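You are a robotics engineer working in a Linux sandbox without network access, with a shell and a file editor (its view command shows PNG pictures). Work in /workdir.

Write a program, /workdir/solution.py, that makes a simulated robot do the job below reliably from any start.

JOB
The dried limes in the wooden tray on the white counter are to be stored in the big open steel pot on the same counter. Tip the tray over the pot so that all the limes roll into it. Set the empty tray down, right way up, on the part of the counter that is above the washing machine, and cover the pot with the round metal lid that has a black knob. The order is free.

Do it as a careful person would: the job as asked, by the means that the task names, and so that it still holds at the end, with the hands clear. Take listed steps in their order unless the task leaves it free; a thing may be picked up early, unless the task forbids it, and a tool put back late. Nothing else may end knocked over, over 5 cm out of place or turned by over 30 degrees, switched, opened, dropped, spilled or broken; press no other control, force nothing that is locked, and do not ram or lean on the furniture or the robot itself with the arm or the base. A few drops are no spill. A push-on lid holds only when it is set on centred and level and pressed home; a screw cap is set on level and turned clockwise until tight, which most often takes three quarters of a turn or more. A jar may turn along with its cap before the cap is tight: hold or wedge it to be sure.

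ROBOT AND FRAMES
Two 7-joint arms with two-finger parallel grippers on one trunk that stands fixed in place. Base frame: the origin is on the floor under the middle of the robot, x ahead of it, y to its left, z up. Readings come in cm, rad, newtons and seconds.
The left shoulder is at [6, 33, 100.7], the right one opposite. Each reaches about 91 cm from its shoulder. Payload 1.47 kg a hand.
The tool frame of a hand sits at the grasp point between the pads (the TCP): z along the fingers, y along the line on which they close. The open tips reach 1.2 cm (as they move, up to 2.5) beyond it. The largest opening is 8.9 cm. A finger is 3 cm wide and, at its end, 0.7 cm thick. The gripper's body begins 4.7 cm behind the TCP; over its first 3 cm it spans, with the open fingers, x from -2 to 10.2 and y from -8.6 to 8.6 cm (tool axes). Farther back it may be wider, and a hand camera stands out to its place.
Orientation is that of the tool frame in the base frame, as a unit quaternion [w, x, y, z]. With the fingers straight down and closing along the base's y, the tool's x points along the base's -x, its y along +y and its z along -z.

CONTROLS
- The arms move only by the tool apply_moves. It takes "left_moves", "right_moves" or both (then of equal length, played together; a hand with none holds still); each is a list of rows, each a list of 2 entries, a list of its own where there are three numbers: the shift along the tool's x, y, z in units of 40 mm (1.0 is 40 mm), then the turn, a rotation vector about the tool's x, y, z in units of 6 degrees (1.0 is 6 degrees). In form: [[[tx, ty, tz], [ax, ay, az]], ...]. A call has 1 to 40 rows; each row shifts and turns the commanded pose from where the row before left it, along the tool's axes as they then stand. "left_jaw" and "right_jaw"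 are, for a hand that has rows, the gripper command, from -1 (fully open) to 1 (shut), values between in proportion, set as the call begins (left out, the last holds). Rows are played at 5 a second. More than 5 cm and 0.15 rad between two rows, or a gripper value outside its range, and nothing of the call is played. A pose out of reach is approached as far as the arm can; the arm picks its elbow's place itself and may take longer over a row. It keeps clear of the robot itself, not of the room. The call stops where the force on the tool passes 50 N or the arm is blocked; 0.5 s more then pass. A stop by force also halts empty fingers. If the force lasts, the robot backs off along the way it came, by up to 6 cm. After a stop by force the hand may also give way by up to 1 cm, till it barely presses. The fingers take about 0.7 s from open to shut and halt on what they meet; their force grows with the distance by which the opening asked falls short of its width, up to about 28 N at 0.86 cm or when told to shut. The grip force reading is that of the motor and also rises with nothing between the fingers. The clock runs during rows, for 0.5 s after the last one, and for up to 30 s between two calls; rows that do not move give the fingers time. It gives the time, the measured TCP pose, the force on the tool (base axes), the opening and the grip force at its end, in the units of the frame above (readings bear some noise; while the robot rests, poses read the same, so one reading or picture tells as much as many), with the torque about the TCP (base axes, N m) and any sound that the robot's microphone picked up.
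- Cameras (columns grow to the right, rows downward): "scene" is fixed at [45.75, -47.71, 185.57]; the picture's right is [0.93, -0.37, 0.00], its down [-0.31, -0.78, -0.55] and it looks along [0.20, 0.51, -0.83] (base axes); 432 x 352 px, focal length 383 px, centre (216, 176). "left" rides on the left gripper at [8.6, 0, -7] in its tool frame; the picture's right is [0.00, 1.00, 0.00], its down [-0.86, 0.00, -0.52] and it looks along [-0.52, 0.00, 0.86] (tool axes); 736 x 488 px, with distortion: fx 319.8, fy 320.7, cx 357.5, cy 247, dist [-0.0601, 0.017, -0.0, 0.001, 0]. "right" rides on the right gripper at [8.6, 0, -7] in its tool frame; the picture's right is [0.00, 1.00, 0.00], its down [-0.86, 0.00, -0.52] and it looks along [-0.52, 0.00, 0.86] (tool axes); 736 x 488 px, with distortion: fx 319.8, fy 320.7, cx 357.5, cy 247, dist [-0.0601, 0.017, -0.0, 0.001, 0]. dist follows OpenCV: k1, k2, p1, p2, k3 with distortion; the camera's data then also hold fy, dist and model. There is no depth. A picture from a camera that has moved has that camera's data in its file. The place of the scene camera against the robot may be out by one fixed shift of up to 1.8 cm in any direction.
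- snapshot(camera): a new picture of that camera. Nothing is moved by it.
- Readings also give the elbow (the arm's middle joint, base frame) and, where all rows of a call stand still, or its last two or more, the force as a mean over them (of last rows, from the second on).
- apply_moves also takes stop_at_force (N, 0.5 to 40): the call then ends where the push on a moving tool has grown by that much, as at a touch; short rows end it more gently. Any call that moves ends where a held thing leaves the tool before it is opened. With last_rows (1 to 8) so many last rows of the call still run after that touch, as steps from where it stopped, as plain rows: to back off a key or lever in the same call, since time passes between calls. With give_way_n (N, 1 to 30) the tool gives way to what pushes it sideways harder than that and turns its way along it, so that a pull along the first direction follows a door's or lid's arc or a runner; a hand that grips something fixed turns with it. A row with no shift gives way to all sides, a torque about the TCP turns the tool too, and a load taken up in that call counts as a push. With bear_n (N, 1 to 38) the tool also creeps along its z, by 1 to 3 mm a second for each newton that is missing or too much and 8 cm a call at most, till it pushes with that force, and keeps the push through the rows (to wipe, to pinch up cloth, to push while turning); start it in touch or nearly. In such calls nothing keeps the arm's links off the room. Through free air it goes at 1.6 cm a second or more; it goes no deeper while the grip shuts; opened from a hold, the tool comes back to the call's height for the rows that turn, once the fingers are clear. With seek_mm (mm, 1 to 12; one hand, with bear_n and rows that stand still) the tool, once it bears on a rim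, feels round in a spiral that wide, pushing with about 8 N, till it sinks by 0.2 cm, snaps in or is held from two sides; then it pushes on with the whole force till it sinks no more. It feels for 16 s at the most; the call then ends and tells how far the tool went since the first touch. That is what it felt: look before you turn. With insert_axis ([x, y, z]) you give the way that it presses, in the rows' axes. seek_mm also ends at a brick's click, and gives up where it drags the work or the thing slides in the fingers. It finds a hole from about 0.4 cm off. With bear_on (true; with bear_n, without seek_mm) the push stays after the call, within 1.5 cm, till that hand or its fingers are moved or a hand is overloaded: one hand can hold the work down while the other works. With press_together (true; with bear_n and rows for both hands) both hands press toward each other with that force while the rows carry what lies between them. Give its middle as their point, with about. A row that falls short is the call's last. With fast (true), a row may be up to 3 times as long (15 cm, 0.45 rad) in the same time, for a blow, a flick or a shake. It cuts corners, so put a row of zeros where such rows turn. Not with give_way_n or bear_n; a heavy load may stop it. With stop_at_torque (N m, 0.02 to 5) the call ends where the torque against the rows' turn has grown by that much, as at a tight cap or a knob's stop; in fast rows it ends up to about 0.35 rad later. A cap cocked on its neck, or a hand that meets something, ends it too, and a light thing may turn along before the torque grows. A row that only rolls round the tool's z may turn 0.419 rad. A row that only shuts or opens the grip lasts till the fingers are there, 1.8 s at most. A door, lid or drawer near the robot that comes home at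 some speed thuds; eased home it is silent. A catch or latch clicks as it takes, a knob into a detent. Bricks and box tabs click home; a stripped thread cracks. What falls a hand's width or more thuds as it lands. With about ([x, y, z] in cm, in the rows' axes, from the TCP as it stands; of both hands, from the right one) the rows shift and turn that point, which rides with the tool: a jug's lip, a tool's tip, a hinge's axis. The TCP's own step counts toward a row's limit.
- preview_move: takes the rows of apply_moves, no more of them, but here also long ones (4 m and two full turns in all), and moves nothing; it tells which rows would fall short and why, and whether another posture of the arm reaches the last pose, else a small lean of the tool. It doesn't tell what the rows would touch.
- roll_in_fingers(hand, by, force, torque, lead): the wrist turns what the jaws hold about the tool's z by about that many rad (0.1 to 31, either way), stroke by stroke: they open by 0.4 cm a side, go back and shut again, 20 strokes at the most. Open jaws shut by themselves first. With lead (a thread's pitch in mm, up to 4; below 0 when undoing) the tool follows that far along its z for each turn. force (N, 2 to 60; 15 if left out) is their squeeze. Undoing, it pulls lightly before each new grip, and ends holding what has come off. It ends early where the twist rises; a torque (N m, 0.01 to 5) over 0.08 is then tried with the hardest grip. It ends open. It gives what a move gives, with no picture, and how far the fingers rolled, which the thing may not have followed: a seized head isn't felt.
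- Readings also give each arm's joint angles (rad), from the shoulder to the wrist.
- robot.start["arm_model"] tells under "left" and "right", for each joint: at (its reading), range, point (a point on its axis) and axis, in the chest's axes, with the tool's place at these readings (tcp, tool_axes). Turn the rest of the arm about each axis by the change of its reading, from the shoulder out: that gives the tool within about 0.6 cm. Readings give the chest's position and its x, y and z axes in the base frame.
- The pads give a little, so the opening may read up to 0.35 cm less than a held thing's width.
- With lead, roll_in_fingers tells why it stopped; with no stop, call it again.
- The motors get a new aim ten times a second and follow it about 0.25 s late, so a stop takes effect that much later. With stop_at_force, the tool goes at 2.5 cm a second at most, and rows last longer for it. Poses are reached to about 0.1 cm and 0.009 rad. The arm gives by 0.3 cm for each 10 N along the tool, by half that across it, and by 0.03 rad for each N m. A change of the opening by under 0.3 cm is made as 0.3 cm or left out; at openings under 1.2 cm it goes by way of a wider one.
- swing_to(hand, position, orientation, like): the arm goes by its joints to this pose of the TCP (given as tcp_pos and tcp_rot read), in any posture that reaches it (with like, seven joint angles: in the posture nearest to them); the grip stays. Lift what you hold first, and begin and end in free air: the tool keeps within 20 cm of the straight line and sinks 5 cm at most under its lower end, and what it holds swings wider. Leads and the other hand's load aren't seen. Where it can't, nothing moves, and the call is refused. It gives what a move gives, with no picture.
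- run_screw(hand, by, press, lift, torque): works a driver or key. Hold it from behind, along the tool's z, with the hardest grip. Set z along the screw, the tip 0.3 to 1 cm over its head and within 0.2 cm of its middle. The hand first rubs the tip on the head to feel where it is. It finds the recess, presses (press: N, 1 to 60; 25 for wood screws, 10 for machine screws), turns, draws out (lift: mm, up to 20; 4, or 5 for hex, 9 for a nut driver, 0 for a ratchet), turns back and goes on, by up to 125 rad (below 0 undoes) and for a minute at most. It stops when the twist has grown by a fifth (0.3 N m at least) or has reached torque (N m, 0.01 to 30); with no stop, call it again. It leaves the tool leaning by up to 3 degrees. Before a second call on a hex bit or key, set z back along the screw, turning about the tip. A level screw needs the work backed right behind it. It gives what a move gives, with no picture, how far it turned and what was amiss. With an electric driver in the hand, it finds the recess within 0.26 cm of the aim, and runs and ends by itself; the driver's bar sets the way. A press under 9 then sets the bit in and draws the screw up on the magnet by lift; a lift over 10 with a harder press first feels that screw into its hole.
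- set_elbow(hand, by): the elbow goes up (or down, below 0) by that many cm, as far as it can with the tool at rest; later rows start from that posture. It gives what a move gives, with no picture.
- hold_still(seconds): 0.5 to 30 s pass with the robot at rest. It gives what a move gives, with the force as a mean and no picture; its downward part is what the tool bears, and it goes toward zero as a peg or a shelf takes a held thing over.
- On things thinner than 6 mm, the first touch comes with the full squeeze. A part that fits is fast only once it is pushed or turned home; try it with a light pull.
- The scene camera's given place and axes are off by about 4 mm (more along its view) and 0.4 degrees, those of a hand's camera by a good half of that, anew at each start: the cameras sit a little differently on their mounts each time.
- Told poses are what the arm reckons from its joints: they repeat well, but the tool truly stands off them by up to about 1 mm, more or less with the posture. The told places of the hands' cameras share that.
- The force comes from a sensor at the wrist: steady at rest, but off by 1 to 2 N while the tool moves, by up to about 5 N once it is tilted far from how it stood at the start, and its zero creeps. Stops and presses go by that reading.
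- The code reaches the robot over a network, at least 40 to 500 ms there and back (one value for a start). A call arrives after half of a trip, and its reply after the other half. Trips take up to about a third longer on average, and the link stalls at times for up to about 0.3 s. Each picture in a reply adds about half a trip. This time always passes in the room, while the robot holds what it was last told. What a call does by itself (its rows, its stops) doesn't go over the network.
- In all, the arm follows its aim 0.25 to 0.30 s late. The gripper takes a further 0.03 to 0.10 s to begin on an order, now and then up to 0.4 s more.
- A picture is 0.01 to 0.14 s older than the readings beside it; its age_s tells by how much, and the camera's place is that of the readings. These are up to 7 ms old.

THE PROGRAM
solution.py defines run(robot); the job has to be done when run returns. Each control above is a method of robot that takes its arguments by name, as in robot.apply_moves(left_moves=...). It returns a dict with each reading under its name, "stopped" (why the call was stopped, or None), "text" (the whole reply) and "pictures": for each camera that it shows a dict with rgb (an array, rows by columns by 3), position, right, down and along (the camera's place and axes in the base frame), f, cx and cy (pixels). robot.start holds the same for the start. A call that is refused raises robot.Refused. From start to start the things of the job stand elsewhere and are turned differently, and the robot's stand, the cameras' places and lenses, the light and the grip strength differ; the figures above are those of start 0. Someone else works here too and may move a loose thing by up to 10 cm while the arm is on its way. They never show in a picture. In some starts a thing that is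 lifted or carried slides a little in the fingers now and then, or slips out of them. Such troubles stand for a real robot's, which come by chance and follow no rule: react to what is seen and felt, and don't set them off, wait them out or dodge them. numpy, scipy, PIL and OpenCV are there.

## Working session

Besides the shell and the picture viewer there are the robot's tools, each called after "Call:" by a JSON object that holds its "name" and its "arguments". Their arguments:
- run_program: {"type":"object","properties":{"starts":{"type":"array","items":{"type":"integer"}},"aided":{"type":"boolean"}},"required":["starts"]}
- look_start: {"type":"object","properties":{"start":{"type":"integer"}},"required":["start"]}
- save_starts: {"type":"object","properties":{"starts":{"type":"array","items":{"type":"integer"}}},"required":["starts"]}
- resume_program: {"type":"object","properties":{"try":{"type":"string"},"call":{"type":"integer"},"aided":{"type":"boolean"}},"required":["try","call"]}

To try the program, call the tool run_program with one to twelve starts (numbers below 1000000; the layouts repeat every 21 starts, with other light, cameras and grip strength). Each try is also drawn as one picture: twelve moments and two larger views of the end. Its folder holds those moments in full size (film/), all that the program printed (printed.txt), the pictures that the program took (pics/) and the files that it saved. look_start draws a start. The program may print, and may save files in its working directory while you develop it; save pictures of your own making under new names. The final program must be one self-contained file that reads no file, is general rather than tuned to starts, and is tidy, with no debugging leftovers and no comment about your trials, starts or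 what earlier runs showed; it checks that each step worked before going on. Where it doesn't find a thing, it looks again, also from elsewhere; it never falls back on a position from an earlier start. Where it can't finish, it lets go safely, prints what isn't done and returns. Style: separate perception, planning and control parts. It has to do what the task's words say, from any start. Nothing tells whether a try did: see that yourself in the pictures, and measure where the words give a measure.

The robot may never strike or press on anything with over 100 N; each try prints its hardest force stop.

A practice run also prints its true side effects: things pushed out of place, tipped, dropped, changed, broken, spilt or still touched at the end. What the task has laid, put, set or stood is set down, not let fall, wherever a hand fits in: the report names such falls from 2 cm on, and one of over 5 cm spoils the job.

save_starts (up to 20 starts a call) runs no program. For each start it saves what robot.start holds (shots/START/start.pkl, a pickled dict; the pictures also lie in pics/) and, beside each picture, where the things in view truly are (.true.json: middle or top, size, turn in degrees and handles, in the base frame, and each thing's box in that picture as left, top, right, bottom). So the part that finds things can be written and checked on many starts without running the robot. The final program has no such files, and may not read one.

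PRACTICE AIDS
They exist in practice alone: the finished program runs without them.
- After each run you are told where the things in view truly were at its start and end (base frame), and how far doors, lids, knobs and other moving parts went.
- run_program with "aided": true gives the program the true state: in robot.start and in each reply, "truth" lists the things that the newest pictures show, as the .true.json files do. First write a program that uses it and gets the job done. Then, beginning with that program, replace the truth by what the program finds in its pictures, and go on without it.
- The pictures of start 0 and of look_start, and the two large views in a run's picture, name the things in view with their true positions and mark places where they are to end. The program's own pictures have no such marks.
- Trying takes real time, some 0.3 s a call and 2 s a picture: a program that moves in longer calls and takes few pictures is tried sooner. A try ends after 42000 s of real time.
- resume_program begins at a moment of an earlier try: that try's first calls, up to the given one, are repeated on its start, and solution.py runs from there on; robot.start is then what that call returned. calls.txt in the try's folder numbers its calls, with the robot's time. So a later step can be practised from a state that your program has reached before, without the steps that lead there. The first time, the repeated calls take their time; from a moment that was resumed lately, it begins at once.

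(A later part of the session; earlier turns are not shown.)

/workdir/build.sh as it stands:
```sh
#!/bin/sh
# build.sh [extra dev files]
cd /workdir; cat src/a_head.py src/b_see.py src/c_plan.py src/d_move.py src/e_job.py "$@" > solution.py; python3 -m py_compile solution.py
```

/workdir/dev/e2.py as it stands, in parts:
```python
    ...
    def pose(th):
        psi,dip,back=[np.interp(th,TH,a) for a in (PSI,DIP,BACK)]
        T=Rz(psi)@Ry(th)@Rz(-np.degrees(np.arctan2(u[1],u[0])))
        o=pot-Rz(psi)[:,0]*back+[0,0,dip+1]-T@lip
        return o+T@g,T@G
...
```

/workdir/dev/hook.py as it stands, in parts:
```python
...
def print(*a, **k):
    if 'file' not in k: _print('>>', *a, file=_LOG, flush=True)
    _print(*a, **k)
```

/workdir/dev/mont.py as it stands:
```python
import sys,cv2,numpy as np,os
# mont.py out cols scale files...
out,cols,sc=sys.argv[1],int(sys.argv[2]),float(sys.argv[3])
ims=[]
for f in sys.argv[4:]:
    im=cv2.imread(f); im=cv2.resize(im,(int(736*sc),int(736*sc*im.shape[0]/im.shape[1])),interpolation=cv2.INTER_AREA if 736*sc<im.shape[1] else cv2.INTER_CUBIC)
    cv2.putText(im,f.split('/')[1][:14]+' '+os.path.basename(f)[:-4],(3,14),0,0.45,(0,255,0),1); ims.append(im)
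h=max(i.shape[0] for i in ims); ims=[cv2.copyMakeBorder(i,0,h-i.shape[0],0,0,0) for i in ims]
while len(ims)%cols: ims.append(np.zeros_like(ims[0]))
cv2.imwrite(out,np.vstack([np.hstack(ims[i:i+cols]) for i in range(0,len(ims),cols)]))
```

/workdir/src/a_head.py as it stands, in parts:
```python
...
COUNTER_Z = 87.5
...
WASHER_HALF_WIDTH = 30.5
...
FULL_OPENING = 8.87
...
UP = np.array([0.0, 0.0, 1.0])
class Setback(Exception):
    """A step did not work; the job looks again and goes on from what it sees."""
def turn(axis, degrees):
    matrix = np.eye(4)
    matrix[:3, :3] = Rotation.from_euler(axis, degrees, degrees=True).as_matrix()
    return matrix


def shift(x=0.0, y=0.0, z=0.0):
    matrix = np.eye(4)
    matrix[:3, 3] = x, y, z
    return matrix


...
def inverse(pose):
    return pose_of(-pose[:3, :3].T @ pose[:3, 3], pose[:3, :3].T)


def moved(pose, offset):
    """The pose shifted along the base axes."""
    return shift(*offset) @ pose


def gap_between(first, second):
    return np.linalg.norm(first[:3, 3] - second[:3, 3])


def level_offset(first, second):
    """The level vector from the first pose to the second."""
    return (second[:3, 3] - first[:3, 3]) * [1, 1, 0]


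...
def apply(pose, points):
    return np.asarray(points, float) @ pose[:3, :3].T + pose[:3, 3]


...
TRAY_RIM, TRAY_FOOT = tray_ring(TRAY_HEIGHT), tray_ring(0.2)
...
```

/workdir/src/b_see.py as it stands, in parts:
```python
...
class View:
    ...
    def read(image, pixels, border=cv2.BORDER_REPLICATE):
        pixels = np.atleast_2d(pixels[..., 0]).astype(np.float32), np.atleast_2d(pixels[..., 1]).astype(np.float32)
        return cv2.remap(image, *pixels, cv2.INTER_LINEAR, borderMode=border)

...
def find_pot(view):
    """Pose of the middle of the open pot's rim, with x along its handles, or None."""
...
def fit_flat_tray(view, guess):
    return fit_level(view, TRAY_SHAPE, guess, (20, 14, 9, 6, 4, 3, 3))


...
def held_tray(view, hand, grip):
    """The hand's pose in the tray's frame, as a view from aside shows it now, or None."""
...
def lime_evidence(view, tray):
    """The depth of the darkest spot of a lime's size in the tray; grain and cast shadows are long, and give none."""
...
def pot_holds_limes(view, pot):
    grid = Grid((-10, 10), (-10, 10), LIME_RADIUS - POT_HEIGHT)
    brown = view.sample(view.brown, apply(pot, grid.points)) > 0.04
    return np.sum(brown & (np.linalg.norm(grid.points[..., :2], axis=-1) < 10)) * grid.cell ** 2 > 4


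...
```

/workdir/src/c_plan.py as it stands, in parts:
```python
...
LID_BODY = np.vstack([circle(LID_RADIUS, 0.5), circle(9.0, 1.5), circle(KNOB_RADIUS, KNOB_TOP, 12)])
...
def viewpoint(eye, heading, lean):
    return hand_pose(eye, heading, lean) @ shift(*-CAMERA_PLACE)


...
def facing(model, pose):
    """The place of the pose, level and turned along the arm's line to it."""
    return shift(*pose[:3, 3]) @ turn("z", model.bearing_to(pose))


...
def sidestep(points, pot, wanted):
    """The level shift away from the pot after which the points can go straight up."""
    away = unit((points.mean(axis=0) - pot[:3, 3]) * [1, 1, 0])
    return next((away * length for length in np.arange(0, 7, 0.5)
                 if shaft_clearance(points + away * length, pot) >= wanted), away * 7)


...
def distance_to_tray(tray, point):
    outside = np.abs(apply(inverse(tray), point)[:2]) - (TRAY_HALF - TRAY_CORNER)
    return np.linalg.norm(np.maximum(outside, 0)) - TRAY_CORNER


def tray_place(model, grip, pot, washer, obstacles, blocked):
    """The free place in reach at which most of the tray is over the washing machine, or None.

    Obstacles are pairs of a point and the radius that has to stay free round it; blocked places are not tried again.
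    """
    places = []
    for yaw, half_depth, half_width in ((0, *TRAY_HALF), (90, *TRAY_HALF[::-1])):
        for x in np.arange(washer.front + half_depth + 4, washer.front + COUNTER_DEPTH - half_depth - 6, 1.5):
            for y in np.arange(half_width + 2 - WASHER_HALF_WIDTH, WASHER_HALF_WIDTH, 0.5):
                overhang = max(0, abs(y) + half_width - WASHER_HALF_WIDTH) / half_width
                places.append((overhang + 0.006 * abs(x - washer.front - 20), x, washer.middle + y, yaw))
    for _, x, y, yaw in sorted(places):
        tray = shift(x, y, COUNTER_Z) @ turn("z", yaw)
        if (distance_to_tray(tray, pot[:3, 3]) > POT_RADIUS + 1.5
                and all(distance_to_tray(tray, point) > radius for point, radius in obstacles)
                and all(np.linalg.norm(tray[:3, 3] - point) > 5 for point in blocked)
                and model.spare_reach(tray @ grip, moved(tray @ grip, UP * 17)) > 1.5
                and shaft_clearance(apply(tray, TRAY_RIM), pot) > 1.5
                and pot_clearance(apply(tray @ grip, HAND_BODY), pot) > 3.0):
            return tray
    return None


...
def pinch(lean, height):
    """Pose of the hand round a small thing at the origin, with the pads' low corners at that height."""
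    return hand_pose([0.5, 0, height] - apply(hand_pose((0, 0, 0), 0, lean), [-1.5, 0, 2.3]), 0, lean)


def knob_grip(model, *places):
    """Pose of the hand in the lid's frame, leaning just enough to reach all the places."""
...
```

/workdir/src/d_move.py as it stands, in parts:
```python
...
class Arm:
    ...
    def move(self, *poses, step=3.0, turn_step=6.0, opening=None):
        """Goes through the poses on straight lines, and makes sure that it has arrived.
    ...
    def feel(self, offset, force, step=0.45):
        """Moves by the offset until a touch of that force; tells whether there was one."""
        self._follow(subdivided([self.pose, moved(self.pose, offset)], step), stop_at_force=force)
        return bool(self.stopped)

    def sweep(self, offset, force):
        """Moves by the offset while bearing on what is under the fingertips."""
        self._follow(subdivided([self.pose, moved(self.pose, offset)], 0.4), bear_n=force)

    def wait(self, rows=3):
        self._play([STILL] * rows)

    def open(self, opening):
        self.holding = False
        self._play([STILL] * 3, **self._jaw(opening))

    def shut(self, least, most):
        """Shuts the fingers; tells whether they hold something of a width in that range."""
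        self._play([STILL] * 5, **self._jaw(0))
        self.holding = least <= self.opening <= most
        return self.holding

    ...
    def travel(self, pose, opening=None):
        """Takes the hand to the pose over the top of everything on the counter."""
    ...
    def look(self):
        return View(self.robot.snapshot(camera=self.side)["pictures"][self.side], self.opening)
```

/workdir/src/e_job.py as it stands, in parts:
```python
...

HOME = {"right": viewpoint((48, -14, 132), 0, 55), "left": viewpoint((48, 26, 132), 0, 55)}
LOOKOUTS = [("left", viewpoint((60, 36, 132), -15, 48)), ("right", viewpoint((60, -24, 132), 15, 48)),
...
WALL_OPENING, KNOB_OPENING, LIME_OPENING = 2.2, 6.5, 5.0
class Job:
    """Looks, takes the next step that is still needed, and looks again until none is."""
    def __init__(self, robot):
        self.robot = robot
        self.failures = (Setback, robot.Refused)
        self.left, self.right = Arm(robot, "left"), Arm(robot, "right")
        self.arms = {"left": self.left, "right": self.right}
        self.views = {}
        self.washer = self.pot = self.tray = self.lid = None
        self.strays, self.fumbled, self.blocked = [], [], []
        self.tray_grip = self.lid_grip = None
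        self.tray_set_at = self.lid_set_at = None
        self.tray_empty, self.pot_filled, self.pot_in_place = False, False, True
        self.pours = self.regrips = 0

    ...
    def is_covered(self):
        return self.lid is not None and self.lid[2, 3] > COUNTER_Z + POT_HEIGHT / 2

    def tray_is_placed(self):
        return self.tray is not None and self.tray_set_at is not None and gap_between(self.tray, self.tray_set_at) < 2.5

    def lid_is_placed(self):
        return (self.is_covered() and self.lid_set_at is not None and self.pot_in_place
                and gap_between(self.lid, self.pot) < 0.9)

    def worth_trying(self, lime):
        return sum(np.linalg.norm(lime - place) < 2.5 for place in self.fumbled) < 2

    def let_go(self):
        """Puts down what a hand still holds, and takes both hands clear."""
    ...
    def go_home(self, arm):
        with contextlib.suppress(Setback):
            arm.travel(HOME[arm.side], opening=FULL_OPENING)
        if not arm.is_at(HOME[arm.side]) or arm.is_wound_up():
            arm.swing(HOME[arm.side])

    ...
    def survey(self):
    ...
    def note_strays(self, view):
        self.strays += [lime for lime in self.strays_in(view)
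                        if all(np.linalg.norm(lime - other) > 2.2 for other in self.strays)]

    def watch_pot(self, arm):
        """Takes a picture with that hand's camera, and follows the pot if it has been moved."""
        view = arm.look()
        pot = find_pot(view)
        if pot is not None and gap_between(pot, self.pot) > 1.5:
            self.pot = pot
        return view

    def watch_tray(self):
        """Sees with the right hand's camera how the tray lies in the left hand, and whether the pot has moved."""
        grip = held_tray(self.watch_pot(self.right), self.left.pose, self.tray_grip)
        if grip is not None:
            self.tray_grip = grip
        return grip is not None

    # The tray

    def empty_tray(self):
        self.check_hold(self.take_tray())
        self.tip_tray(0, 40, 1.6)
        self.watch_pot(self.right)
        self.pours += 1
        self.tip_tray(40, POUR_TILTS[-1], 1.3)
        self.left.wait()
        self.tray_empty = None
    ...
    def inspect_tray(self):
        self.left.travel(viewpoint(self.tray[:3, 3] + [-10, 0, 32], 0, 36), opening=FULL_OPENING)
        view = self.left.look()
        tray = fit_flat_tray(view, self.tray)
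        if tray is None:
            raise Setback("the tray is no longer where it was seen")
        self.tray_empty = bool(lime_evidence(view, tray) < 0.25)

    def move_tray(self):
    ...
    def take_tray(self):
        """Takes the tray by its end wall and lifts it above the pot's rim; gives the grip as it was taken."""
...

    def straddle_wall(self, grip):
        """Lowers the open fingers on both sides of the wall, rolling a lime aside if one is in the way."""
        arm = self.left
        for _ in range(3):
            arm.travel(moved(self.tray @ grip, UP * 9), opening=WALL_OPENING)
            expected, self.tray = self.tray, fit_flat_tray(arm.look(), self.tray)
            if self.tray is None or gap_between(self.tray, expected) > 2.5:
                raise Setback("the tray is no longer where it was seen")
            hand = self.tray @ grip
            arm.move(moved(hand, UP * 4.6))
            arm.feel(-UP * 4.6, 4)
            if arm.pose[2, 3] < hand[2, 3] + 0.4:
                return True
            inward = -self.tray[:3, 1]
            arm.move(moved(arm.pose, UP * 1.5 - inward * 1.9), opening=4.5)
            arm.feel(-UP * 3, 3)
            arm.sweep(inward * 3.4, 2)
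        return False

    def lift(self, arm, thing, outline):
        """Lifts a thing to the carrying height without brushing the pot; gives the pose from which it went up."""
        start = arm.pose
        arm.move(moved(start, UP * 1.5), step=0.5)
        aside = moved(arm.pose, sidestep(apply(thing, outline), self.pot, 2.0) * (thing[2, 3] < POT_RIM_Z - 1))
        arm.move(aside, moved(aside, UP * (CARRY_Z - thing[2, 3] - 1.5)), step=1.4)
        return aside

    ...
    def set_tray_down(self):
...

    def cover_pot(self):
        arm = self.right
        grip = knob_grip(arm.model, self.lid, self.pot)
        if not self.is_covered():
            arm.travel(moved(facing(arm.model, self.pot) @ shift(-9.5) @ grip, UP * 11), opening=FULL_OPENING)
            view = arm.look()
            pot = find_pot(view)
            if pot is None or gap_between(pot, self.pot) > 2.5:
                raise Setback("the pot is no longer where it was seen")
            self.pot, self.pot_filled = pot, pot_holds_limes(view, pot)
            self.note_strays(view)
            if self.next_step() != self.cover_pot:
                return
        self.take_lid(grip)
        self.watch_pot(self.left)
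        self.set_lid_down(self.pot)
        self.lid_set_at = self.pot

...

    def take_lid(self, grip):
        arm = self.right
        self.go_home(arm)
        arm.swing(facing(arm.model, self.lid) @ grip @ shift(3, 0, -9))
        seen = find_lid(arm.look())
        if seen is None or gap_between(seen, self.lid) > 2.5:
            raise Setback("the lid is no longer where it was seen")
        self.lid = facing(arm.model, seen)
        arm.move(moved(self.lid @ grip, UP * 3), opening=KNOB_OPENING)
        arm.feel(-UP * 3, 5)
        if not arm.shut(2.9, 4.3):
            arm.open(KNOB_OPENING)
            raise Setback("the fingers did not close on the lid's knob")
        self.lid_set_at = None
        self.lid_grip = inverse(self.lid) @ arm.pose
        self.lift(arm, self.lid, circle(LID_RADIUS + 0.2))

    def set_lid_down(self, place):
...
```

```bash
cd /workdir && cat > dev/lidstat.py <<'EOF'
import re,sys,numpy as np,ast
for d in sys.argv[1:]:
    L=open(d+'/log.txt').read().split('\n')
    v=lambda l:np.array(ast.literal_eval(re.search(r'\[[^\]]*\]',l).group(0)))[:2]
    pots=[i for i,l in enumerate(L) if 'find_pot [' in l]
    hi=[i for i,l in enumerate(L) if 'pot_holds' in l][-1]
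    insp=v(L[hi-1]); home=v(L[[i for i in pots if i<hi-1][-1]])
    lid=v([l for l in L if 'find_lid [' in l][-1])
    last=[l for l in L if ' snap ' in l and "' lid'" in l][-1]
    T=lambda n,l:np.array(ast.literal_eval(re.search("'"+n+r"', (\[[^\]]*\])",l).group(1)))[:2]
    tl=T(' lid',last); tp=T(' pot',[l for l in L if "' pot'" in l][-1])
    print(d[5:],'true',(tl-tp).round(2),'vs home',(lid-home).round(2),'vs insp',(lid-insp).round(2),'inspErr',(insp-tp).round(2),'homeErr',(home-tp).round(2))
EOF
python3 dev/lidstat.py runs/025_* runs/017_start[456] runs/019_* runs/016_*
```

```text
Traceback (most recent call last):
  File "/workdir/dev/lidstat.py", line 9, in <module>
    last=[l for l in L if ' snap ' in l and "' lid'" in l][-1]
         ~~~~~~~~~~~~~~~~~~~~~~~~~~~~~~~~~~~~~~~~~~~~~~~~~^^^^
IndexError: list index out of range
```

```bash
cd /workdir && grep " snap " runs/025_start2/log.txt | tail -1; python3 - <<'EOF'
s=open('dev/lidstat.py').read()
s=s.replace("""    last=[l for l in L if ' snap ' in l and "' lid'" in l][-1]\n""","").replace("tl=T(' lid',last); ","tl=np.array(TR[d[5:]]); ")
s=s.replace("for d in","TR={'025_start2':(82.0,4.3),'025_start7':(81.9,4.9),'025_start8':(81.7,4.9),'025_start9':(76.8,9.9),'025_start10':(76.6,5.2),'025_start11':(76.9,0),'025_start12':(76.7,4.9),'025_start13':(76.8,4.9),'017_start4':(76.9,.1),'017_start5':(76.8,4.9),'017_start6':(76.9,10),'019_start3':(76.9,-.1),'016_start0':(81.9,4.9)}\nfor d in",1)
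open('dev/lidstat.py','w').write(s)
EOF
python3 dev/lidstat.py runs/025_* runs/017_start[456] runs/019_* runs/016_*
```

```text
55 snap right ('tray', [78.6, 29.3, 89.5], 90.0, 0) (' pot', [82.0, 5.0, 94.0], 0.0, 0)
025_start10 true [-0.4  0.2] vs home [-0.18  0.13] vs insp [-0.09  0.23] inspErr [0.05 0.32] homeErr [0.14 0.42]
025_start11 true [-0.1  0. ] vs home [0.12 0.1 ] vs insp [ 0.26 -0.07] inspErr [0.23 0.1 ] homeErr [ 0.37 -0.07]
025_start12 true [-0.3 -0.1] vs home [0.   0.04] vs insp [0.04 0.38] inspErr [-0.44 -0.12] homeErr [-0.4   0.22]
025_start13 true [-0.2 -0.1] vs home [0.06 0.06] vs insp [ 0.15 -0.05] inspErr [ 0.16 -0.03] homeErr [ 0.25 -0.14]
025_start2 true [ 0.  -0.7] vs home [ 0.09 -0.65] vs insp [ 0.25 -0.78] inspErr [0.21 0.06] homeErr [ 0.37 -0.07]
025_start7 true [-0.1 -0.1] vs home [ 0.14 -0.04] vs insp [ 0.42 -0.22] inspErr [ 0.31 -0.09] homeErr [ 0.59 -0.27]
025_start8 true [-0.3 -0.1] vs home [-0.15 -0.02] vs insp [0.16 0.11] inspErr [-0.04  0.08] homeErr [0.27 0.21]
025_start9 true [-0.2 -0.2] vs home [ 0.   -0.03] vs insp [ 0.29 -0.03] inspErr [0.09 0.28] homeErr [0.38 0.28]
017_start4 true [-0.1  0.1] vs home [0.04 0.01] vs insp [0.24 0.23] inspErr [-0.11 -0.32] homeErr [ 0.09 -0.1 ]
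017_start5 true [-0.2 -0.1] vs home [-0.05 -0.1 ] vs insp [ 0.05 -0.15] inspErr [ 0.   -0.19] homeErr [ 0.1  -0.24]
017_start6 true [-0.1  0. ] vs home [0.07 0.06] vs insp [0.21 0.28] inspErr [-0.27  0.15] homeErr [-0.13  0.37]
019_start3 true [-0.1 -0.1] vs home [ 0.   -0.13] vs insp [ 0.15 -0.16] inspErr [0.07 0.13] homeErr [0.22 0.1 ]
016_start0 true [-0.1 -0.1] vs home [ 0.   -0.09] vs insp [ 0.18 -0.13] inspErr [0.21 0.09] homeErr [0.39 0.05]
```

```bash
cd /workdir && python3 - <<'EOF'
p='src/e_job.py'; s=open(p).read()
old=s[s.index("    def tray_is_placed(self):"):s.index("    def worth_trying(")]
s=s.replace(old,'''    def tray_is_placed(self):
        return (self.tray is not None and self.tray_set_at is not None
                and overhang(self.tray, self.washer) < overhang(self.tray_set_at, self.washer) + 2.0)

    def lid_is_placed(self):
        return (self.is_covered() and self.lid_set_down and self.pot_in_place
                and gap_between(self.lid, self.pot) < 0.3 + 0.3 * min(self.coverings, 3))

''')
s=s.replace('''        self.tray_set_at = self.lid_set_at = None
''','''        self.tray_set_at, self.lid_set_down = None, False
''')
s=s.replace("self.pours = self.regrips = 0","self.pours = self.regrips = self.coverings = 0")
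old=s[s.index("    def watch_pot(self, arm):"):s.index("    # The tray\n")]
s=s.replace(old,'''    def follow_pot(self, view):
        """Tells whether the view shows the pot in another place, and takes note of that place."""
        pot = find_pot(view)
        has_moved = pot is not None and gap_between(pot, self.pot) > 1.5
        if has_moved:
            self.pot = pot
        return has_moved

    def watch_tray(self):
        """Sees with the right hand's camera how the tray lies in the left hand, and whether the pot has moved."""
        view = self.right.look()
        self.follow_pot(view)
        grip = held_tray(view, self.left.pose, self.tray_grip)
        if grip is not None:
            self.tray_grip = grip
        return grip is not None

''')
s=s.replace("        self.watch_pot(self.right)\n","        self.follow_pot(self.right.look())\n")
old=s[s.index("    def cover_pot(self):"):s.index("    def take_lid(")]
s=s.replace(old,'''    def inspect_pot(self, grip):
        """Looks into the pot for the limes, and round it for any that have missed."""
        arm = self.right
        arm.travel(moved(facing(arm.model, self.pot) @ shift(-9.5) @ grip, UP * 11), opening=FULL_OPENING)
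        view = arm.look()
        if self.follow_pot(view):
            raise Setback("the pot is no longer where it was seen")
        self.pot_filled = pot_holds_limes(view, self.pot)
        self.note_strays(view)

    def cover_pot(self):
        grip = knob_grip(self.right.model, self.lid, self.pot)
        if self.is_covered():
            correction = level_offset(self.lid, self.pot)
            self.take_lid(grip)
            self.set_lid_down(moved(self.lid, correction))
        else:
            self.inspect_pot(grip)
            if any(self.worth_trying(lime) for lime in self.strays):
                return
            self.take_lid(grip)
            if self.follow_pot(self.left.look()):
                raise Setback("the pot is no longer where it was seen")
            self.set_lid_down(self.pot)
        self.coverings += 1

    def uncover_pot(self):
        place = shift(self.washer.front + 17, self.lid[1, 3] - 36, COUNTER_Z)
        self.take_lid(knob_grip(self.right.model, self.lid, place))
        self.set_lid_down(place)

    def return_lid(self):
        aside = sidestep(apply(self.lid, LID_BODY), self.pot, 1.5) * (not self.is_covered())
        self.set_lid_down(moved(self.lid, aside))

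''')
s=s.replace("        self.lid_set_at = None\n","        self.lid_set_down = False\n")
s=s.replace('''        arm.open(KNOB_OPENING)
        self.lid_grip = None
''','''        arm.open(KNOB_OPENING)
        self.lid_grip, self.lid_set_down = None, True
''')
open(p,'w').write(s)

p='src/c_plan.py'; s=open(p).read()
s=s.replace('''def tray_place(''','''def overhang(tray, washer):
    """How far the tray stands out over the washing machine's sides or front."""
    x, y, _ = apply(tray, TRAY_RIM).T
    return max(np.abs(y - washer.middle).max() - WASHER_HALF_WIDTH, washer.front - x.min(), 0)


def tray_place(''',1)
s=s.replace('''                overhang = max(0, abs(y) + half_width - WASHER_HALF_WIDTH) / half_width
                places.append((overhang + 0.006''','''                share_outside = max(0, abs(y) + half_width - WASHER_HALF_WIDTH) / half_width
                places.append((share_outside + 0.006''')
open(p,'w').write(s)
EOF
grep -n "lid_set_at" src/*.py; ./build.sh
cat > dev/x3.py <<'EOF'

# make trouble first, then do the job
_job_run = _run
def _trouble(robot):
    job = Job(robot); job.survey(); A = job.left
    T = robot.snapshot(camera='left')['truth']
    limes = sorted([np.array(t['centre']) for t in T if t['name'] == 'dried lime'], key=lambda c: np.linalg.norm(c[:2] - job.tray[:2, 3]))
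    for lime, spot in zip(limes[::3], SPOTS):
        hand = facing(A.model, shift(lime[0], lime[1], COUNTER_Z + 0.4)) @ pinch(20, 0.5)
        A.travel(moved(hand, UP * 5), opening=4.2); A.feel(-UP * 5, 4)
        if not A.shut(1.2, 4.5): A.open(4.5); continue
        goal = facing(A.model, shift(job.pot[0, 3] + spot[0], job.pot[1, 3] + spot[1], COUNTER_Z)) @ pinch(spot[2], 0.9)
        try:
            A.travel(goal); A.open(5)
        except Setback as e: print('dev', e); A.open(5)
    job.go_home(A)
    L('=========')
    _job_run(robot)
_run = _trouble
SPOTS = [(-19, 8, 25), (6, 46, 45)]
LIMES = False
EOF
./build.sh dev/hook.py dev/x3.py
```

```text
(no output)
```

Call:
{"name": "run_program", "arguments": {"starts": [4], "aided": true}}

```text
start 4: the program ran to its end; ended at 146 s after 71 calls; force stops 0; side effects: none; picture: runs/026_start4/film.png
truly, at the start (base frame, cm): dried lime tray middle [71.0, 28.0, 89.5], turned 0.0 degrees; festive pot middle [77.0, 0.0, 94.0], turned 0.0 degrees; dried lime middle [78.0, 36.8, 89.0], turned 179.0 degrees; dried lime middle [69.0, 36.3, 88.8], turned 74.0 degrees; dried lime middle [63.6, 38.0, 89.1], turned -167.0 degrees; dried lime middle [73.8, 31.8, 89.1], turned 144.0 degrees; dried lime middle [69.6, 31.4, 88.8], turned -17.0 degrees; dried lime middle [64.3, 33.9, 88.8], turned 133.0 degrees; dried lime middle [78.0, 27.5, 89.3], turned 171.0 degrees; dried lime middle [73.8, 28.3, 89.1], turned -108.0 degrees; dried lime middle [69.0, 28.1, 89.3], turned -174.0 degrees; dried lime middle [63.7, 27.1, 88.9], turned 157.0 degrees; dried lime middle [77.7, 23.2, 89.3], turned -6.0 degrees; dried lime middle [72.1, 23.4, 88.9], turned -91.0 degrees; dried lime middle [69.6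, 23.4, 88.8], turned -140.0 degrees; dried lime middle [64.2, 24.2, 88.9], turned -179.0 degrees
truly, at the end (base frame, cm): dried lime tray middle [73.6, 23.8, 89.5], turned 90.0 degrees; festive pot middle [77.0, 0.0, 94.0], turned 0.0 degrees; festive pot lid middle [77.1, 0.2, 102.9], turned -69.0 degrees; washer power button middle [53.5, -23.5, 78.5], slid to -0.0 (shut 0.0, open 0.3); washer programme dial middle [52.1, -15.2, 76.1], turned to 0.0 degrees (shut 0.0, open 240.0); boiler season knob middle [80.2, -1.9, 150.6], turned to 60.0 degrees (shut 0.0, open 120.0)
truly, parts that move: washer power button slides from 0 (shut) to 3 (open) mm: -0 at the start, -0 to -0 on the way, -0 at the end; washer programme dial turns from 0 (shut) to 240 (open) degrees: 0 at the start, 0 to 0 on the way, 0 at the end; boiler season knob turns from 0 (shut) to 120 (open) degrees: 60 at the start, 60 to 60 on the way, 60 at the end
Done.
```

```bash
cd /workdir && sed -n '/^5 snap/,/=====/p' runs/026_start4/log.txt | sed -E 's/ q [-0-9. ]* w/ w/' | cut -c1-140 | head -18
```

```text
5 snap left ('tray', [71.0, 28.0, 89.5], 0.0, 0) (' pot', [77.0, 0.0, 94.0], 0.0, 0)
6 apply l 13 left_jaw=0.05 t 11.9 [70.09, 27.92, 96.19] f [-0.3, -0.5, 0.3] w 4.2  
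7 apply l 12 stop_at_force=4.00 t 14.8 [70.13, 27.98, 92.38] f [-0.2, -0.3, 0.3] w 4.2 stopped in row 11 (left hand): the force on the tool 
8 apply l 5 left_jaw=1.00 t 15.9 [70.15, 27.93, 92.43] f [0.12, -0.06, 0.67] w 0.0 stopped in row 3 (left hand): the held thing left the too
9 apply l 3 left_jaw=-0.01 t 17.6 [70.14, 27.93, 92.4] f [0.11, -0.09, -0.02] w 4.51  
10 apply l 7 t 19.6 [70.11, 27.92, 110.48] f [0.4, -0.2, -0.2] w 4.51  
11 apply l 8 left_jaw=0.05 t 22.6 [74.94, 31.81, 96.22] f [0.0, -0.2, 0.3] w 4.23  
12 apply l 12 stop_at_force=4.00 t 25.4 [74.97, 31.85, 92.48] f [-0.3, -0.2, -0.1] w 4.23 stopped in row 11 (left hand): the force on the to
13 apply l 5 left_jaw=1.00 t 27.4 [75.05, 31.72, 92.99] f [0.13, -0.36, 2.91] w 0.0  
14 apply l 3 left_jaw=-0.01 t 29.1 [74.95, 31.77, 92.67] f [-0.05, -0.11, 1.23] w 4.48  
15 apply l 6 t 30.9 [74.96, 31.79, 110.38] f [-0.1, -0.1, -0.4] w 4.48  
16 apply l 10 left_jaw=-1.00 t 33.5 [48.85, 26.09, 121.01] f [0.1, -0.2, 0.1] w 8.89  
=========
```

```bash
cd /workdir && cat > dev/x3.py <<'EOF'

# make trouble first, then do the job
_job_run = _run
def _trouble(robot):
    job = Job(robot); job.survey(); A = job.left
    spots = list(SPOTS); tried = []
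    for _ in range(8):
        if not spots: break
        job.go_home(A)
        T = robot.snapshot(camera='left')['truth']
        limes = [np.array(t['centre']) for t in T if t['name'] == 'dried lime']
        opts = []
        for c in limes:
            if distance_to_tray(job.tray, c) > -2 or any(np.linalg.norm(c - t) < 1 for t in tried): continue
            for h in range(-90, 91, 15):
                d = turn('z', h)[:3, 1]
                gap = min(min(np.linalg.norm((c + s * 2.7 * d - o)[:2]) for o in limes if o is not c) for s in (-1, 1))
                wall = min(-distance_to_tray(job.tray, c + s * 2.7 * d) for s in (-1, 1))
                opts.append((min(gap, wall + 0.5) - 0.002 * abs(h), h, c.tolist()))
        _, h, lime = max(opts); tried.append(np.array(lime))
        hand = shift(lime[0], lime[1], COUNTER_Z + 0.4) @ turn('z', h) @ pinch(15, 0.4)
        try:
            A.travel(moved(hand, UP * 5), opening=5.0); A.feel(-UP * 5, 10)
            if not A.shut(1.2, 4.5): A.open(4.5); continue
            spot = spots[0]
            goal = facing(A.model, shift(job.pot[0, 3] + spot[0], job.pot[1, 3] + spot[1], COUNTER_Z)) @ pinch(spot[2], 0.6)
            A.travel(goal); A.open(5); spots.pop(0)
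        except Setback as e: print('dev', e); A.open(5)
    job.go_home(A)
    L('=========')
    _job_run(robot)
_run = _trouble
SPOTS = [(-19, 9, 25), (5, 46, 45), (11, 18, 45)]
LIMES = False
EOF
./build.sh dev/hook.py dev/x3.py
```

```text
(no output)
```

Call:
{"name": "run_program", "arguments": {"starts": [4], "aided": true}}

```text
start 4: the program ran to its end; ended at 287 s after 136 calls; force stops 0; side effects: none; picture: runs/027_start4/film.png
truly, at the start (base frame, cm): dried lime tray middle [71.0, 28.0, 89.5], turned 0.0 degrees; festive pot middle [77.0, 0.0, 94.0], turned 0.0 degrees; dried lime middle [78.0, 36.8, 89.0], turned 179.0 degrees; dried lime middle [69.0, 36.3, 88.8], turned 74.0 degrees; dried lime middle [63.6, 38.0, 89.1], turned -167.0 degrees; dried lime middle [73.8, 31.8, 89.1], turned 144.0 degrees; dried lime middle [69.6, 31.4, 88.8], turned -17.0 degrees; dried lime middle [64.3, 33.9, 88.8], turned 133.0 degrees; dried lime middle [78.0, 27.5, 89.3], turned 171.0 degrees; dried lime middle [73.8, 28.3, 89.1], turned -108.0 degrees; dried lime middle [69.0, 28.1, 89.3], turned -174.0 degrees; dried lime middle [63.7, 27.1, 88.9], turned 157.0 degrees; dried lime middle [77.7, 23.2, 89.3], turned -6.0 degrees; dried lime middle [72.1, 23.4, 88.9], turned -91.0 degrees; dried lime middle [69.6, 23.4, 88.8], turned -140.0 degrees; dried lime middle [64.2, 24.2, 88.9], turned -179.0 degrees
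truly, at the end (base frame, cm): dried lime tray middle [73.7, 23.3, 89.5], turned 90.0 degrees; festive pot middle [77.0, 0.0, 94.0], turned 0.0 degrees; dried lime middle [58.1, 8.6, 88.4], turned 80.0 degrees; festive pot lid middle [77.1, 0.0, 102.9], turned -67.0 degrees; washer power button middle [53.5, -23.5, 78.5], slid to -0.0 (shut 0.0, open 0.3); boiler season knob middle [80.2, -1.9, 150.6], turned to 60.0 degrees (shut 0.0, open 120.0); washer programme dial middle [52.1, -15.2, 76.1], turned to 0.0 degrees (shut 0.0, open 240.0)
truly, parts that move: washer power button slides from 0 (shut) to 3 (open) mm: -0 at the start, -0 to -0 on the way, -0 at the end; boiler season knob turns from 0 (shut) to 120 (open) degrees: 60 at the start, 60 to 60 on the way, 60 at the end; washer programme dial turns from 0 (shut) to 240 (open) degrees: 0 at the start, 0 to 0 on the way, 0 at the end
dev the left hand did not get where it was sent (out of reach)
dev the left hand did not get where it was sent (out of reach)
dev the left hand did not get where it was sent (out of reach)
dev the left hand did not get where it was sent (out of reach)
Setback: what the left hand held has slipped out
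Done.
```

```bash
cd /workdir && d=runs/027_start4; sed -n '/^5 snap/,/=====/p' $d/log.txt | grep -A3 "jaw=1.00" | grep "jaw=1.00\|>>" | sed -E 's/ q [-0-9. ]* w/ w/' | cut -c1-140; sed -n '/=====/,/held_tray/p' $d/log.txt | grep "strays\|>>\|jaw=1.00\|stop_at" | sed -E 's/ q [-0-9. ]* w/ w/' | cut -c1-140
```

```text
8 apply l 5 left_jaw=1.00 t 17.8 [73.34, 23.7, 91.27] f [-0.17, -0.42, 0.43] w 0.0  
15 apply l 5 left_jaw=1.00 t 32.6 [71.81, 23.35, 90.98] f [0.09, -0.25, 0.17] w 0.0  
26 apply l 5 left_jaw=1.00 t 55.5 [70.11, 35.65, 90.9] f [0.08, -0.01, 0.56] w 3.18  
35 apply l 5 left_jaw=1.00 t 76.4 [65.44, 33.05, 90.98] f [0.3, -0.14, 0.29] w 3.08  
     find_strays [[83.2, 47.2, 89.0]] 
     find_strays [[81.8, 45.6, 89.0]] 
     find_strays [[82.2, 46.2, 89.0]] 
62 apply l 9 stop_at_force=5.00 t 134.9 [82.16, 46.23, 90.79] f [0.0, -0.2, 0.5] w 5.0  
63 apply l 5 left_jaw=1.00 t 137.0 [82.13, 46.19, 90.74] f [0.04, -0.43, 0.33] w 3.08  
66 apply l 7 stop_at_force=3.00 t 144.6 [71.18, 28.1, 92.0] f [0.0, -0.3, 0.3] w 2.52 stopped in row 7 (left hand): the force on the tool ch
     find_strays [] 
     find_strays [] 
77 apply l 11 stop_at_force=4.00 t 164.8 [70.28, 41.45, 90.77] f [0.3, 0.3, 1.3] w 2.2  
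78 apply l 5 left_jaw=1.00 t 166.8 [70.27, 41.43, 90.74] f [0.37, -1.41, 1.96] w 0.28  
>> Setback: what the left hand held has slipped out
     find_strays [] 
     find_strays [] 
90 apply l 11 stop_at_force=4.00 t 188.8 [70.28, 42.11, 90.76] f [0.0, -0.1, 1.1] w 2.2  
91 apply l 5 left_jaw=1.00 t 190.6 [70.28, 42.1, 90.76] f [0.22, -0.54, 0.75] w 0.28  
```

```bash
cd /workdir && d=runs/027_start4; ls $d/pics | grep png | tail -22 | tr '\n' ' '; grep find_washer $d/log.txt; L=$(ls $d/pics/*_left.png | tail -1); R=$(ls $d/pics/*_right.png | tail -1); python3 dev/mont.py v/a.png 2 0.9 $L $R
```

```text
066_left.png 074_left.png 075_right.png 079_left.png 092_left.png 093_right.png 097_left.png 108_left.png 109_right.png 112_left.png 119_right.png 122_right.png 130_right.png 139_left.png 143_left.png 144_right.png 146_right.png 150_right.png 156_left.png 159_right.png 167_left.png 168_right.png      find_washer Washer(front=np.float64(53.0), middle=np.float64(-0.5999999999997385)) 
     find_washer Washer(front=np.float64(53.0), middle=np.float64(-0.5999999999997385)) 
```

View /workdir/v/a.png

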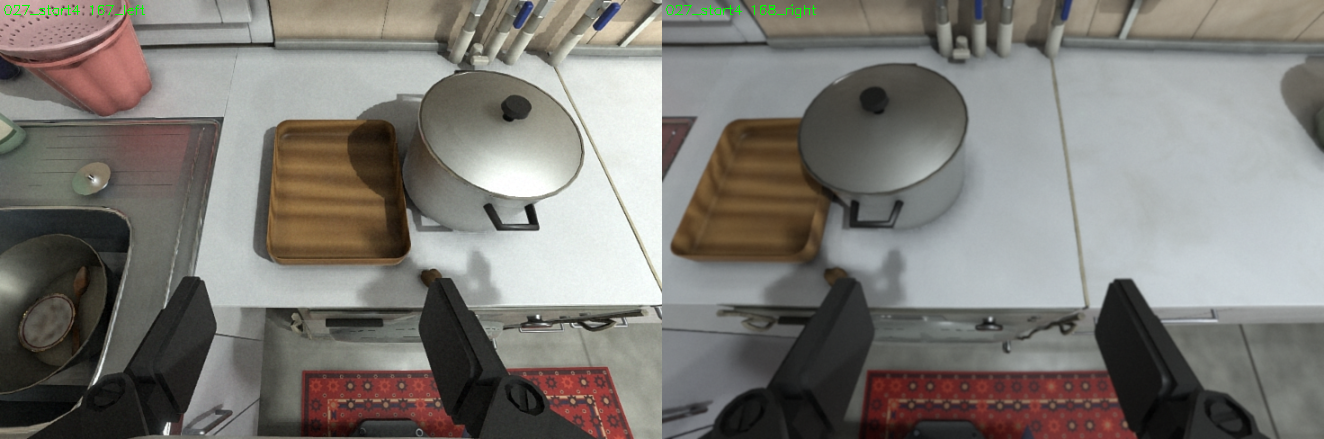

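```bash
cd /workdir && python3 - <<'EOF'
p='src/e_job.py'; s=open(p).read()
s=s.replace('"left": viewpoint((48, 26, 132), 0, 55)}','"left": viewpoint((45, 33, 132), 0, 55)}')
s=s.replace('''        self.tray_empty = bool(lime_evidence(view, tray) < 0.25)
''','''        self.tray, self.tray_empty = tray, bool(lime_evidence(view, tray) < 0.25)
        self.note_strays(view)
''')
open(p,'w').write(s)
EOF
cat > dev/x4.py <<'EOF'

_job_run = _run
def _trouble(robot):
    job = Job(robot); job.survey(); A = job.left
    job.take_tray(); P = A.pose
    piv = shift(*P[:3, 3])
    A.move(piv @ turn('x', -38) @ inverse(piv) @ P, turn_step=3); A.wait(5)
    A.move(P, turn_step=3)
    A.move(moved(job.tray @ job.tray_grip, UP * 2)); A.feel(-UP * 4, 6); A.open(2.2); A.move(moved(A.pose, UP * 6))
    job.go_home(A); job.go_home(job.right)
    L('=========')
    # first pour stops short; first covering is off
    tip, put = Job.tip_tray, Job.set_lid_down
    def tip2(s, first, last, pace, raised=0.0):
        if s.pours == 1 and last > 100: last = SHORT
        tip(s, first, last, pace, raised)
    def put2(s, place):
        put(s, moved(place, [0.8, -1.0, 0]) if s.coverings == 0 else place)
    Job.tip_tray, Job.set_lid_down = tip2, put2
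    _job_run(robot)
_run = _trouble
SHORT = 72
EOF
./build.sh dev/hook.py dev/x4.py
```

```text
(no output)
```

Call:
{"name": "run_program", "arguments": {"starts": [5,7], "aided": true}}

```text
start 5: the program ran to its end; ended at 266 s after 122 calls; force stops 0; side effects: none; picture: runs/028_start5/film.png
truly, at the start (base frame, cm): dried lime tray middle [71.0, 33.0, 89.5], turned 0.0 degrees; festive pot middle [77.0, 5.0, 94.0], turned 0.0 degrees; dried lime middle [78.0, 41.8, 89.0], turned 179.0 degrees; dried lime middle [69.0, 41.3, 88.8], turned 74.0 degrees; dried lime middle [63.6, 43.0, 89.1], turned -167.0 degrees; dried lime middle [73.8, 36.8, 89.1], turned 144.0 degrees; dried lime middle [69.6, 36.4, 88.8], turned -17.0 degrees; dried lime middle [64.3, 38.9, 88.8], turned 133.0 degrees; dried lime middle [78.0, 32.5, 89.3], turned 171.0 degrees; dried lime middle [73.8, 33.3, 89.1], turned -108.0 degrees; dried lime middle [69.0, 33.1, 89.3], turned -174.0 degrees; dried lime middle [63.7, 32.1, 88.9], turned 157.0 degrees; dried lime middle [77.7, 28.2, 89.3], turned -6.0 degrees; dried lime middle [72.1, 28.4, 88.9], turned -91.0 degrees; dried lime middle [69.6, 28.4, 88.8], turned -140.0 degrees; dried lime middle [64.2, 29.2, 88.9], turned -179.0 degrees
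truly, at the end (base frame, cm): dried lime tray middle [72.6, 29.1, 89.5], turned 90.0 degrees; festive pot middle [77.0, 5.0, 94.0], turned 0.0 degrees; festive pot lid middle [76.6, 4.8, 102.9], turned -77.0 degrees; washer power button middle [53.5, -18.5, 78.5], slid to -0.0 (shut 0.0, open 0.3); boiler radiator heat knob middle [80.2, -6.1, 150.6], turned to 90.0 degrees (shut 0.0, open 180.0); boiler tap heat knob middle [80.2, -1.5, 150.6], turned to 90.0 degrees (shut 0.0, open 180.0)
truly, parts that move: washer power button slides from 0 (shut) to 3 (open) mm: -0 at the start, -0 to -0 on the way, -0 at the end; boiler radiator heat knob turns from 0 (shut) to 180 (open) degrees: 90 at the start, 90 to 90 on the way, 90 at the end; boiler tap heat knob turns from 0 (shut) to 180 (open) degrees: 90 at the start, 90 to 90 on the way, 90 at the end
Done.

start 7: the program ran to its end; ended at 265 s after 124 calls; force stops 0; side effects: none; picture: runs/028_start7/film.png
truly, at the start (base frame, cm): dried lime tray middle [76.0, 33.0, 89.5], turned 0.0 degrees; festive pot middle [82.0, 5.0, 94.0], turned 0.0 degrees; dried lime middle [83.0, 41.8, 89.0], turned 179.0 degrees; dried lime middle [74.0, 41.3, 88.8], turned 74.0 degrees; dried lime middle [68.6, 43.0, 89.1], turned -167.0 degrees; dried lime middle [78.8, 36.8, 89.1], turned 144.0 degrees; dried lime middle [74.6, 36.4, 88.8], turned -17.0 degrees; dried lime middle [69.3, 38.9, 88.8], turned 133.0 degrees; dried lime middle [83.0, 32.5, 89.3], turned 171.0 degrees; dried lime middle [78.8, 33.3, 89.1], turned -108.0 degrees; dried lime middle [74.0, 33.1, 89.3], turned -174.0 degrees; dried lime middle [68.7, 32.1, 88.9], turned 157.0 degrees; dried lime middle [82.7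, 28.2, 89.3], turned -6.0 degrees; dried lime middle [77.1, 28.4, 88.9], turned -91.0 degrees; dried lime middle [74.6, 28.4, 88.8], turned -140.0 degrees; dried lime middle [69.2, 29.2, 88.9], turned -179.0 degrees
truly, at the end (base frame, cm): dried lime tray middle [78.8, 29.3, 89.5], turned 90.0 degrees; festive pot middle [82.0, 5.0, 94.0], turned 0.0 degrees; counter above the washer top [84.0, 13.0, 87.5], turned 0.0 degrees; festive pot lid middle [82.5, 5.2, 102.9], turned 103.0 degrees; washer power button middle [58.5, -18.5, 78.5], slid to -0.0 (shut 0.0, open 0.3)
truly, parts that move: washer power button slides from 0 (shut) to 3 (open) mm: -0 at the start, -0 to -0 on the way, -0 at the end
Done.
```

```bash
cd /workdir && for d in runs/028_start5 runs/028_start7; do echo $d; sed -n '/=====/,$p' $d/log.txt | grep "strays \[\[\|>>\|jaw=1.00\|stop_at_force=[348]\|bear\|lime_ev" | sed -E 's/ q [-0-9. ]* w/ w/' | cut -c1-110; done
```

```text
runs/028_start5
32 apply l 11 stop_at_force=4.00 t 68.3 [70.59, 46.33, 90.77] f [-0.3, 0.2, 1.3] w 2.28  
33 apply l 5 left_jaw=1.00 t 70.5 [70.64, 46.33, 90.74] f [-0.06, 0.13, 0.47] w 0.33  
     lime_evidence 0.6418481 
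61 apply l 11 stop_at_force=4.00 t 137.1 [59.4, 28.6, 90.82] f [0.2, 0.3, 0.2] w 2.25  
62 apply l 5 left_jaw=1.00 t 139.3 [59.4, 28.59, 90.84] f [-0.04, 0.22, 0.46] w 0.33  
     lime_evidence 0.16964811 
94 apply r 5 right_jaw=1.00 t 217.5 [71.19, -17.08, 93.21] f [-0.67, 0.8, -0.44] w 3.75  
101 apply r 14 stop_at_force=8.00 t 232.1 [77.3, 3.54, 106.24] f [-0.4, 0.5, -0.5] w 3.75 stopped in row 13 (r
111 apply r 5 right_jaw=1.00 t 249.4 [77.17, 3.33, 106.06] f [-0.34, 0.59, -0.39] w 3.75  
117 apply r 14 stop_at_force=8.00 t 258.5 [75.84, 4.54, 106.07] f [0.1, 0.6, -0.4] w 3.75 stopped in row 14 (r
>> Done.
runs/028_start7
32 apply l 11 stop_at_force=4.00 t 66.5 [75.71, 45.72, 90.81] f [-0.3, 0.6, 1.0] w 2.17 stopped in row 11 (lef
33 apply l 5 left_jaw=1.00 t 68.7 [75.71, 45.71, 90.81] f [-0.31, 1.01, 1.05] w 0.27  
     lime_evidence 0.578729 
61 apply l 11 stop_at_force=4.00 t 133.2 [65.86, 28.27, 90.81] f [0.7, 0.7, 0.8] w 2.2  
62 apply l 5 left_jaw=1.00 t 135.1 [65.85, 28.28, 90.77] f [0.76, 1.02, 0.94] w 0.27  
     lime_evidence 0.11445906 
94 apply r 5 right_jaw=1.00 t 215.6 [75.97, -17.34, 93.05] f [-0.19, 0.57, 0.37] w 3.76  
101 apply r 14 stop_at_force=8.00 t 229.2 [82.74, 3.55, 106.09] f [0.6, 0.8, 0.1] w 3.76 stopped in row 13 (ri
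112 apply r 5 right_jaw=1.00 t 248.1 [82.43, 3.18, 106.16] f [-0.1, 0.97, 0.43] w 3.76  
118 apply r 14 stop_at_force=8.00 t 256.4 [81.92, 4.86, 106.16] f [0.6, 0.5, -0.3] w 3.76 stopped in row 13 (r
>> Done.
```

```bash
cd /workdir && for s in 5 7; do ls runs/028_start$s/pics | grep left.png | head -9 | tr '\n' ' '; echo; done; python3 dev/mont.py v/a.png 2 0.7 $(ls runs/028_start5/pics/*_left.png | sed -n '5p;6p') $(ls runs/028_start7/pics/*_left.png | sed -n '5p;6p')
```

```text
000_left.png 004_left.png 009_left.png 034_left.png 039_left.png 069_left.png 074_left.png 079_left.png 106_left.png 
000_left.png 004_left.png 009_left.png 034_left.png 039_left.png 069_left.png 074_left.png 079_left.png 106_left.png 
```

View /workdir/v/a.png

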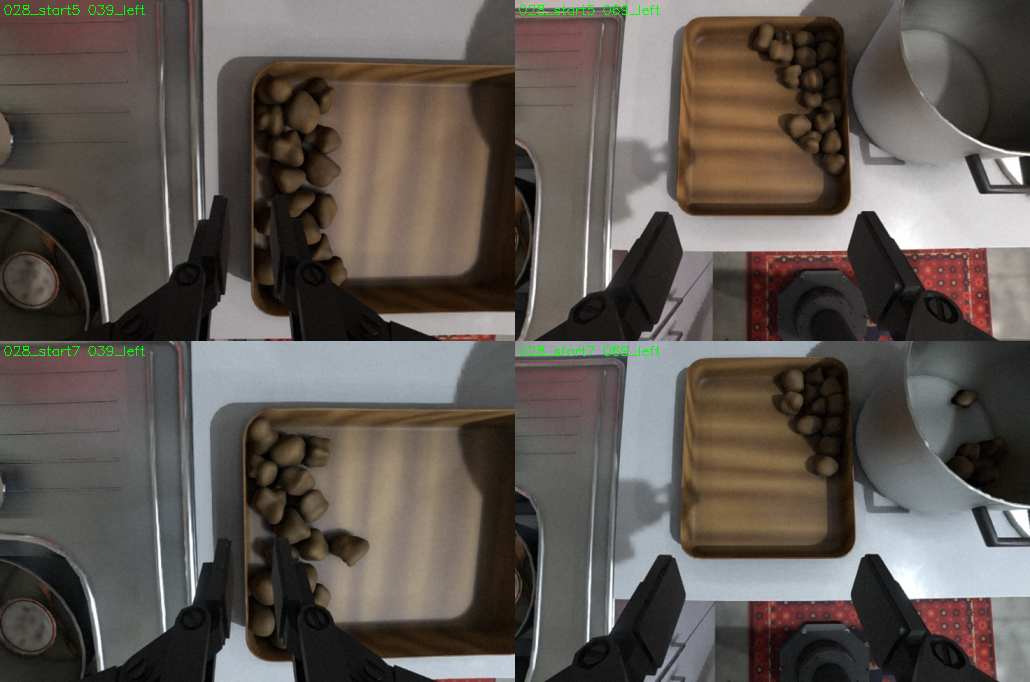

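```bash
cd /workdir && python3 - <<'EOF'
p='src/e_job.py'; s=open(p).read()
old=s[s.index("    def straddle_wall(self, grip):"):s.index("    def lift(")]
s=s.replace(old,'''    def straddle_wall(self, grip):
        """Lowers the open fingers on both sides of the wall; tells whether they got down past the limes."""
        arm = self.left
        arm.travel(moved(self.tray @ grip, UP * 9), opening=WALL_OPENING)
        expected, self.tray = self.tray, fit_flat_tray(arm.look(), self.tray)
        if self.tray is None or gap_between(self.tray, expected) > 2.5:
            raise Setback("the tray is no longer where it was seen")
        hand = self.tray @ grip
        arm.move(moved(hand, UP * 4.6))
        arm.feel(-UP * 4.6, 5)
        return arm.pose[2, 3] < hand[2, 3] + 0.4

''')
open(p,'w').write(s)
p='src/d_move.py'; s=open(p).read()
old=s[s.index("    def sweep("):s.index("    def wait(")]
s=s.replace(old,'')
open(p,'w').write(s)
EOF
cat > dev/x5.py <<'EOF'

def _trouble(robot):
    job = Job(robot); job.survey(); A = job.left
    for k in range(4):
        T = robot.snapshot(camera='left')['truth']
        limes = [np.array(t['centre']) for t in T if t['name'] == 'dried lime']
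        lime = min(limes, key=lambda c: np.linalg.norm(c[:2] - job.tray[:2, 3] - [(7, 8.8), (-2, 8.3), (-7.4, 10), (-6.7, 5.9)][k]))
        hand = shift(lime[0], lime[1], COUNTER_Z + 0.4) @ pinch(25, 0.4)
        A.travel(moved(hand, UP * 5), opening=5.0); A.feel(-UP * 5, 10)
        if A.shut(1.2, 4.5): break
        A.open(4.5); job.go_home(A)
    A.travel(facing(A.model, shift(job.pot[0, 3] - 19, job.pot[1, 3] + 5, COUNTER_Z)) @ pinch(20, 0.5)); A.open(5)
    job.survey()
    def retry(f):
        for _ in range(3):
            try: job.survey(); return f()
            except Setback as e: print('dev', e); job.let_go()
    retry(job.empty_tray)
    L('=========')
    retry(job.gather_stray); retry(job.inspect_tray)
    def roll(axis, deg):
        job.take_tray(); P = A.pose; piv = shift(*P[:3, 3]) @ turn('z', axis)
        A.move(moved(P, UP * 6), moved(piv @ turn('y', deg) @ inverse(piv) @ P, UP * 10), turn_step=4); A.wait(4); A.move(moved(P, UP * 6), turn_step=4)
        job.set_tray_down(); job.inspect_tray()
    global LIMES; LIMES = True
    for axis in (-45, -135, 60): retry(lambda: roll(axis, 42))
_run = _trouble
EOF
./build.sh dev/hook.py dev/x5.py
```

```text
(no output)
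```

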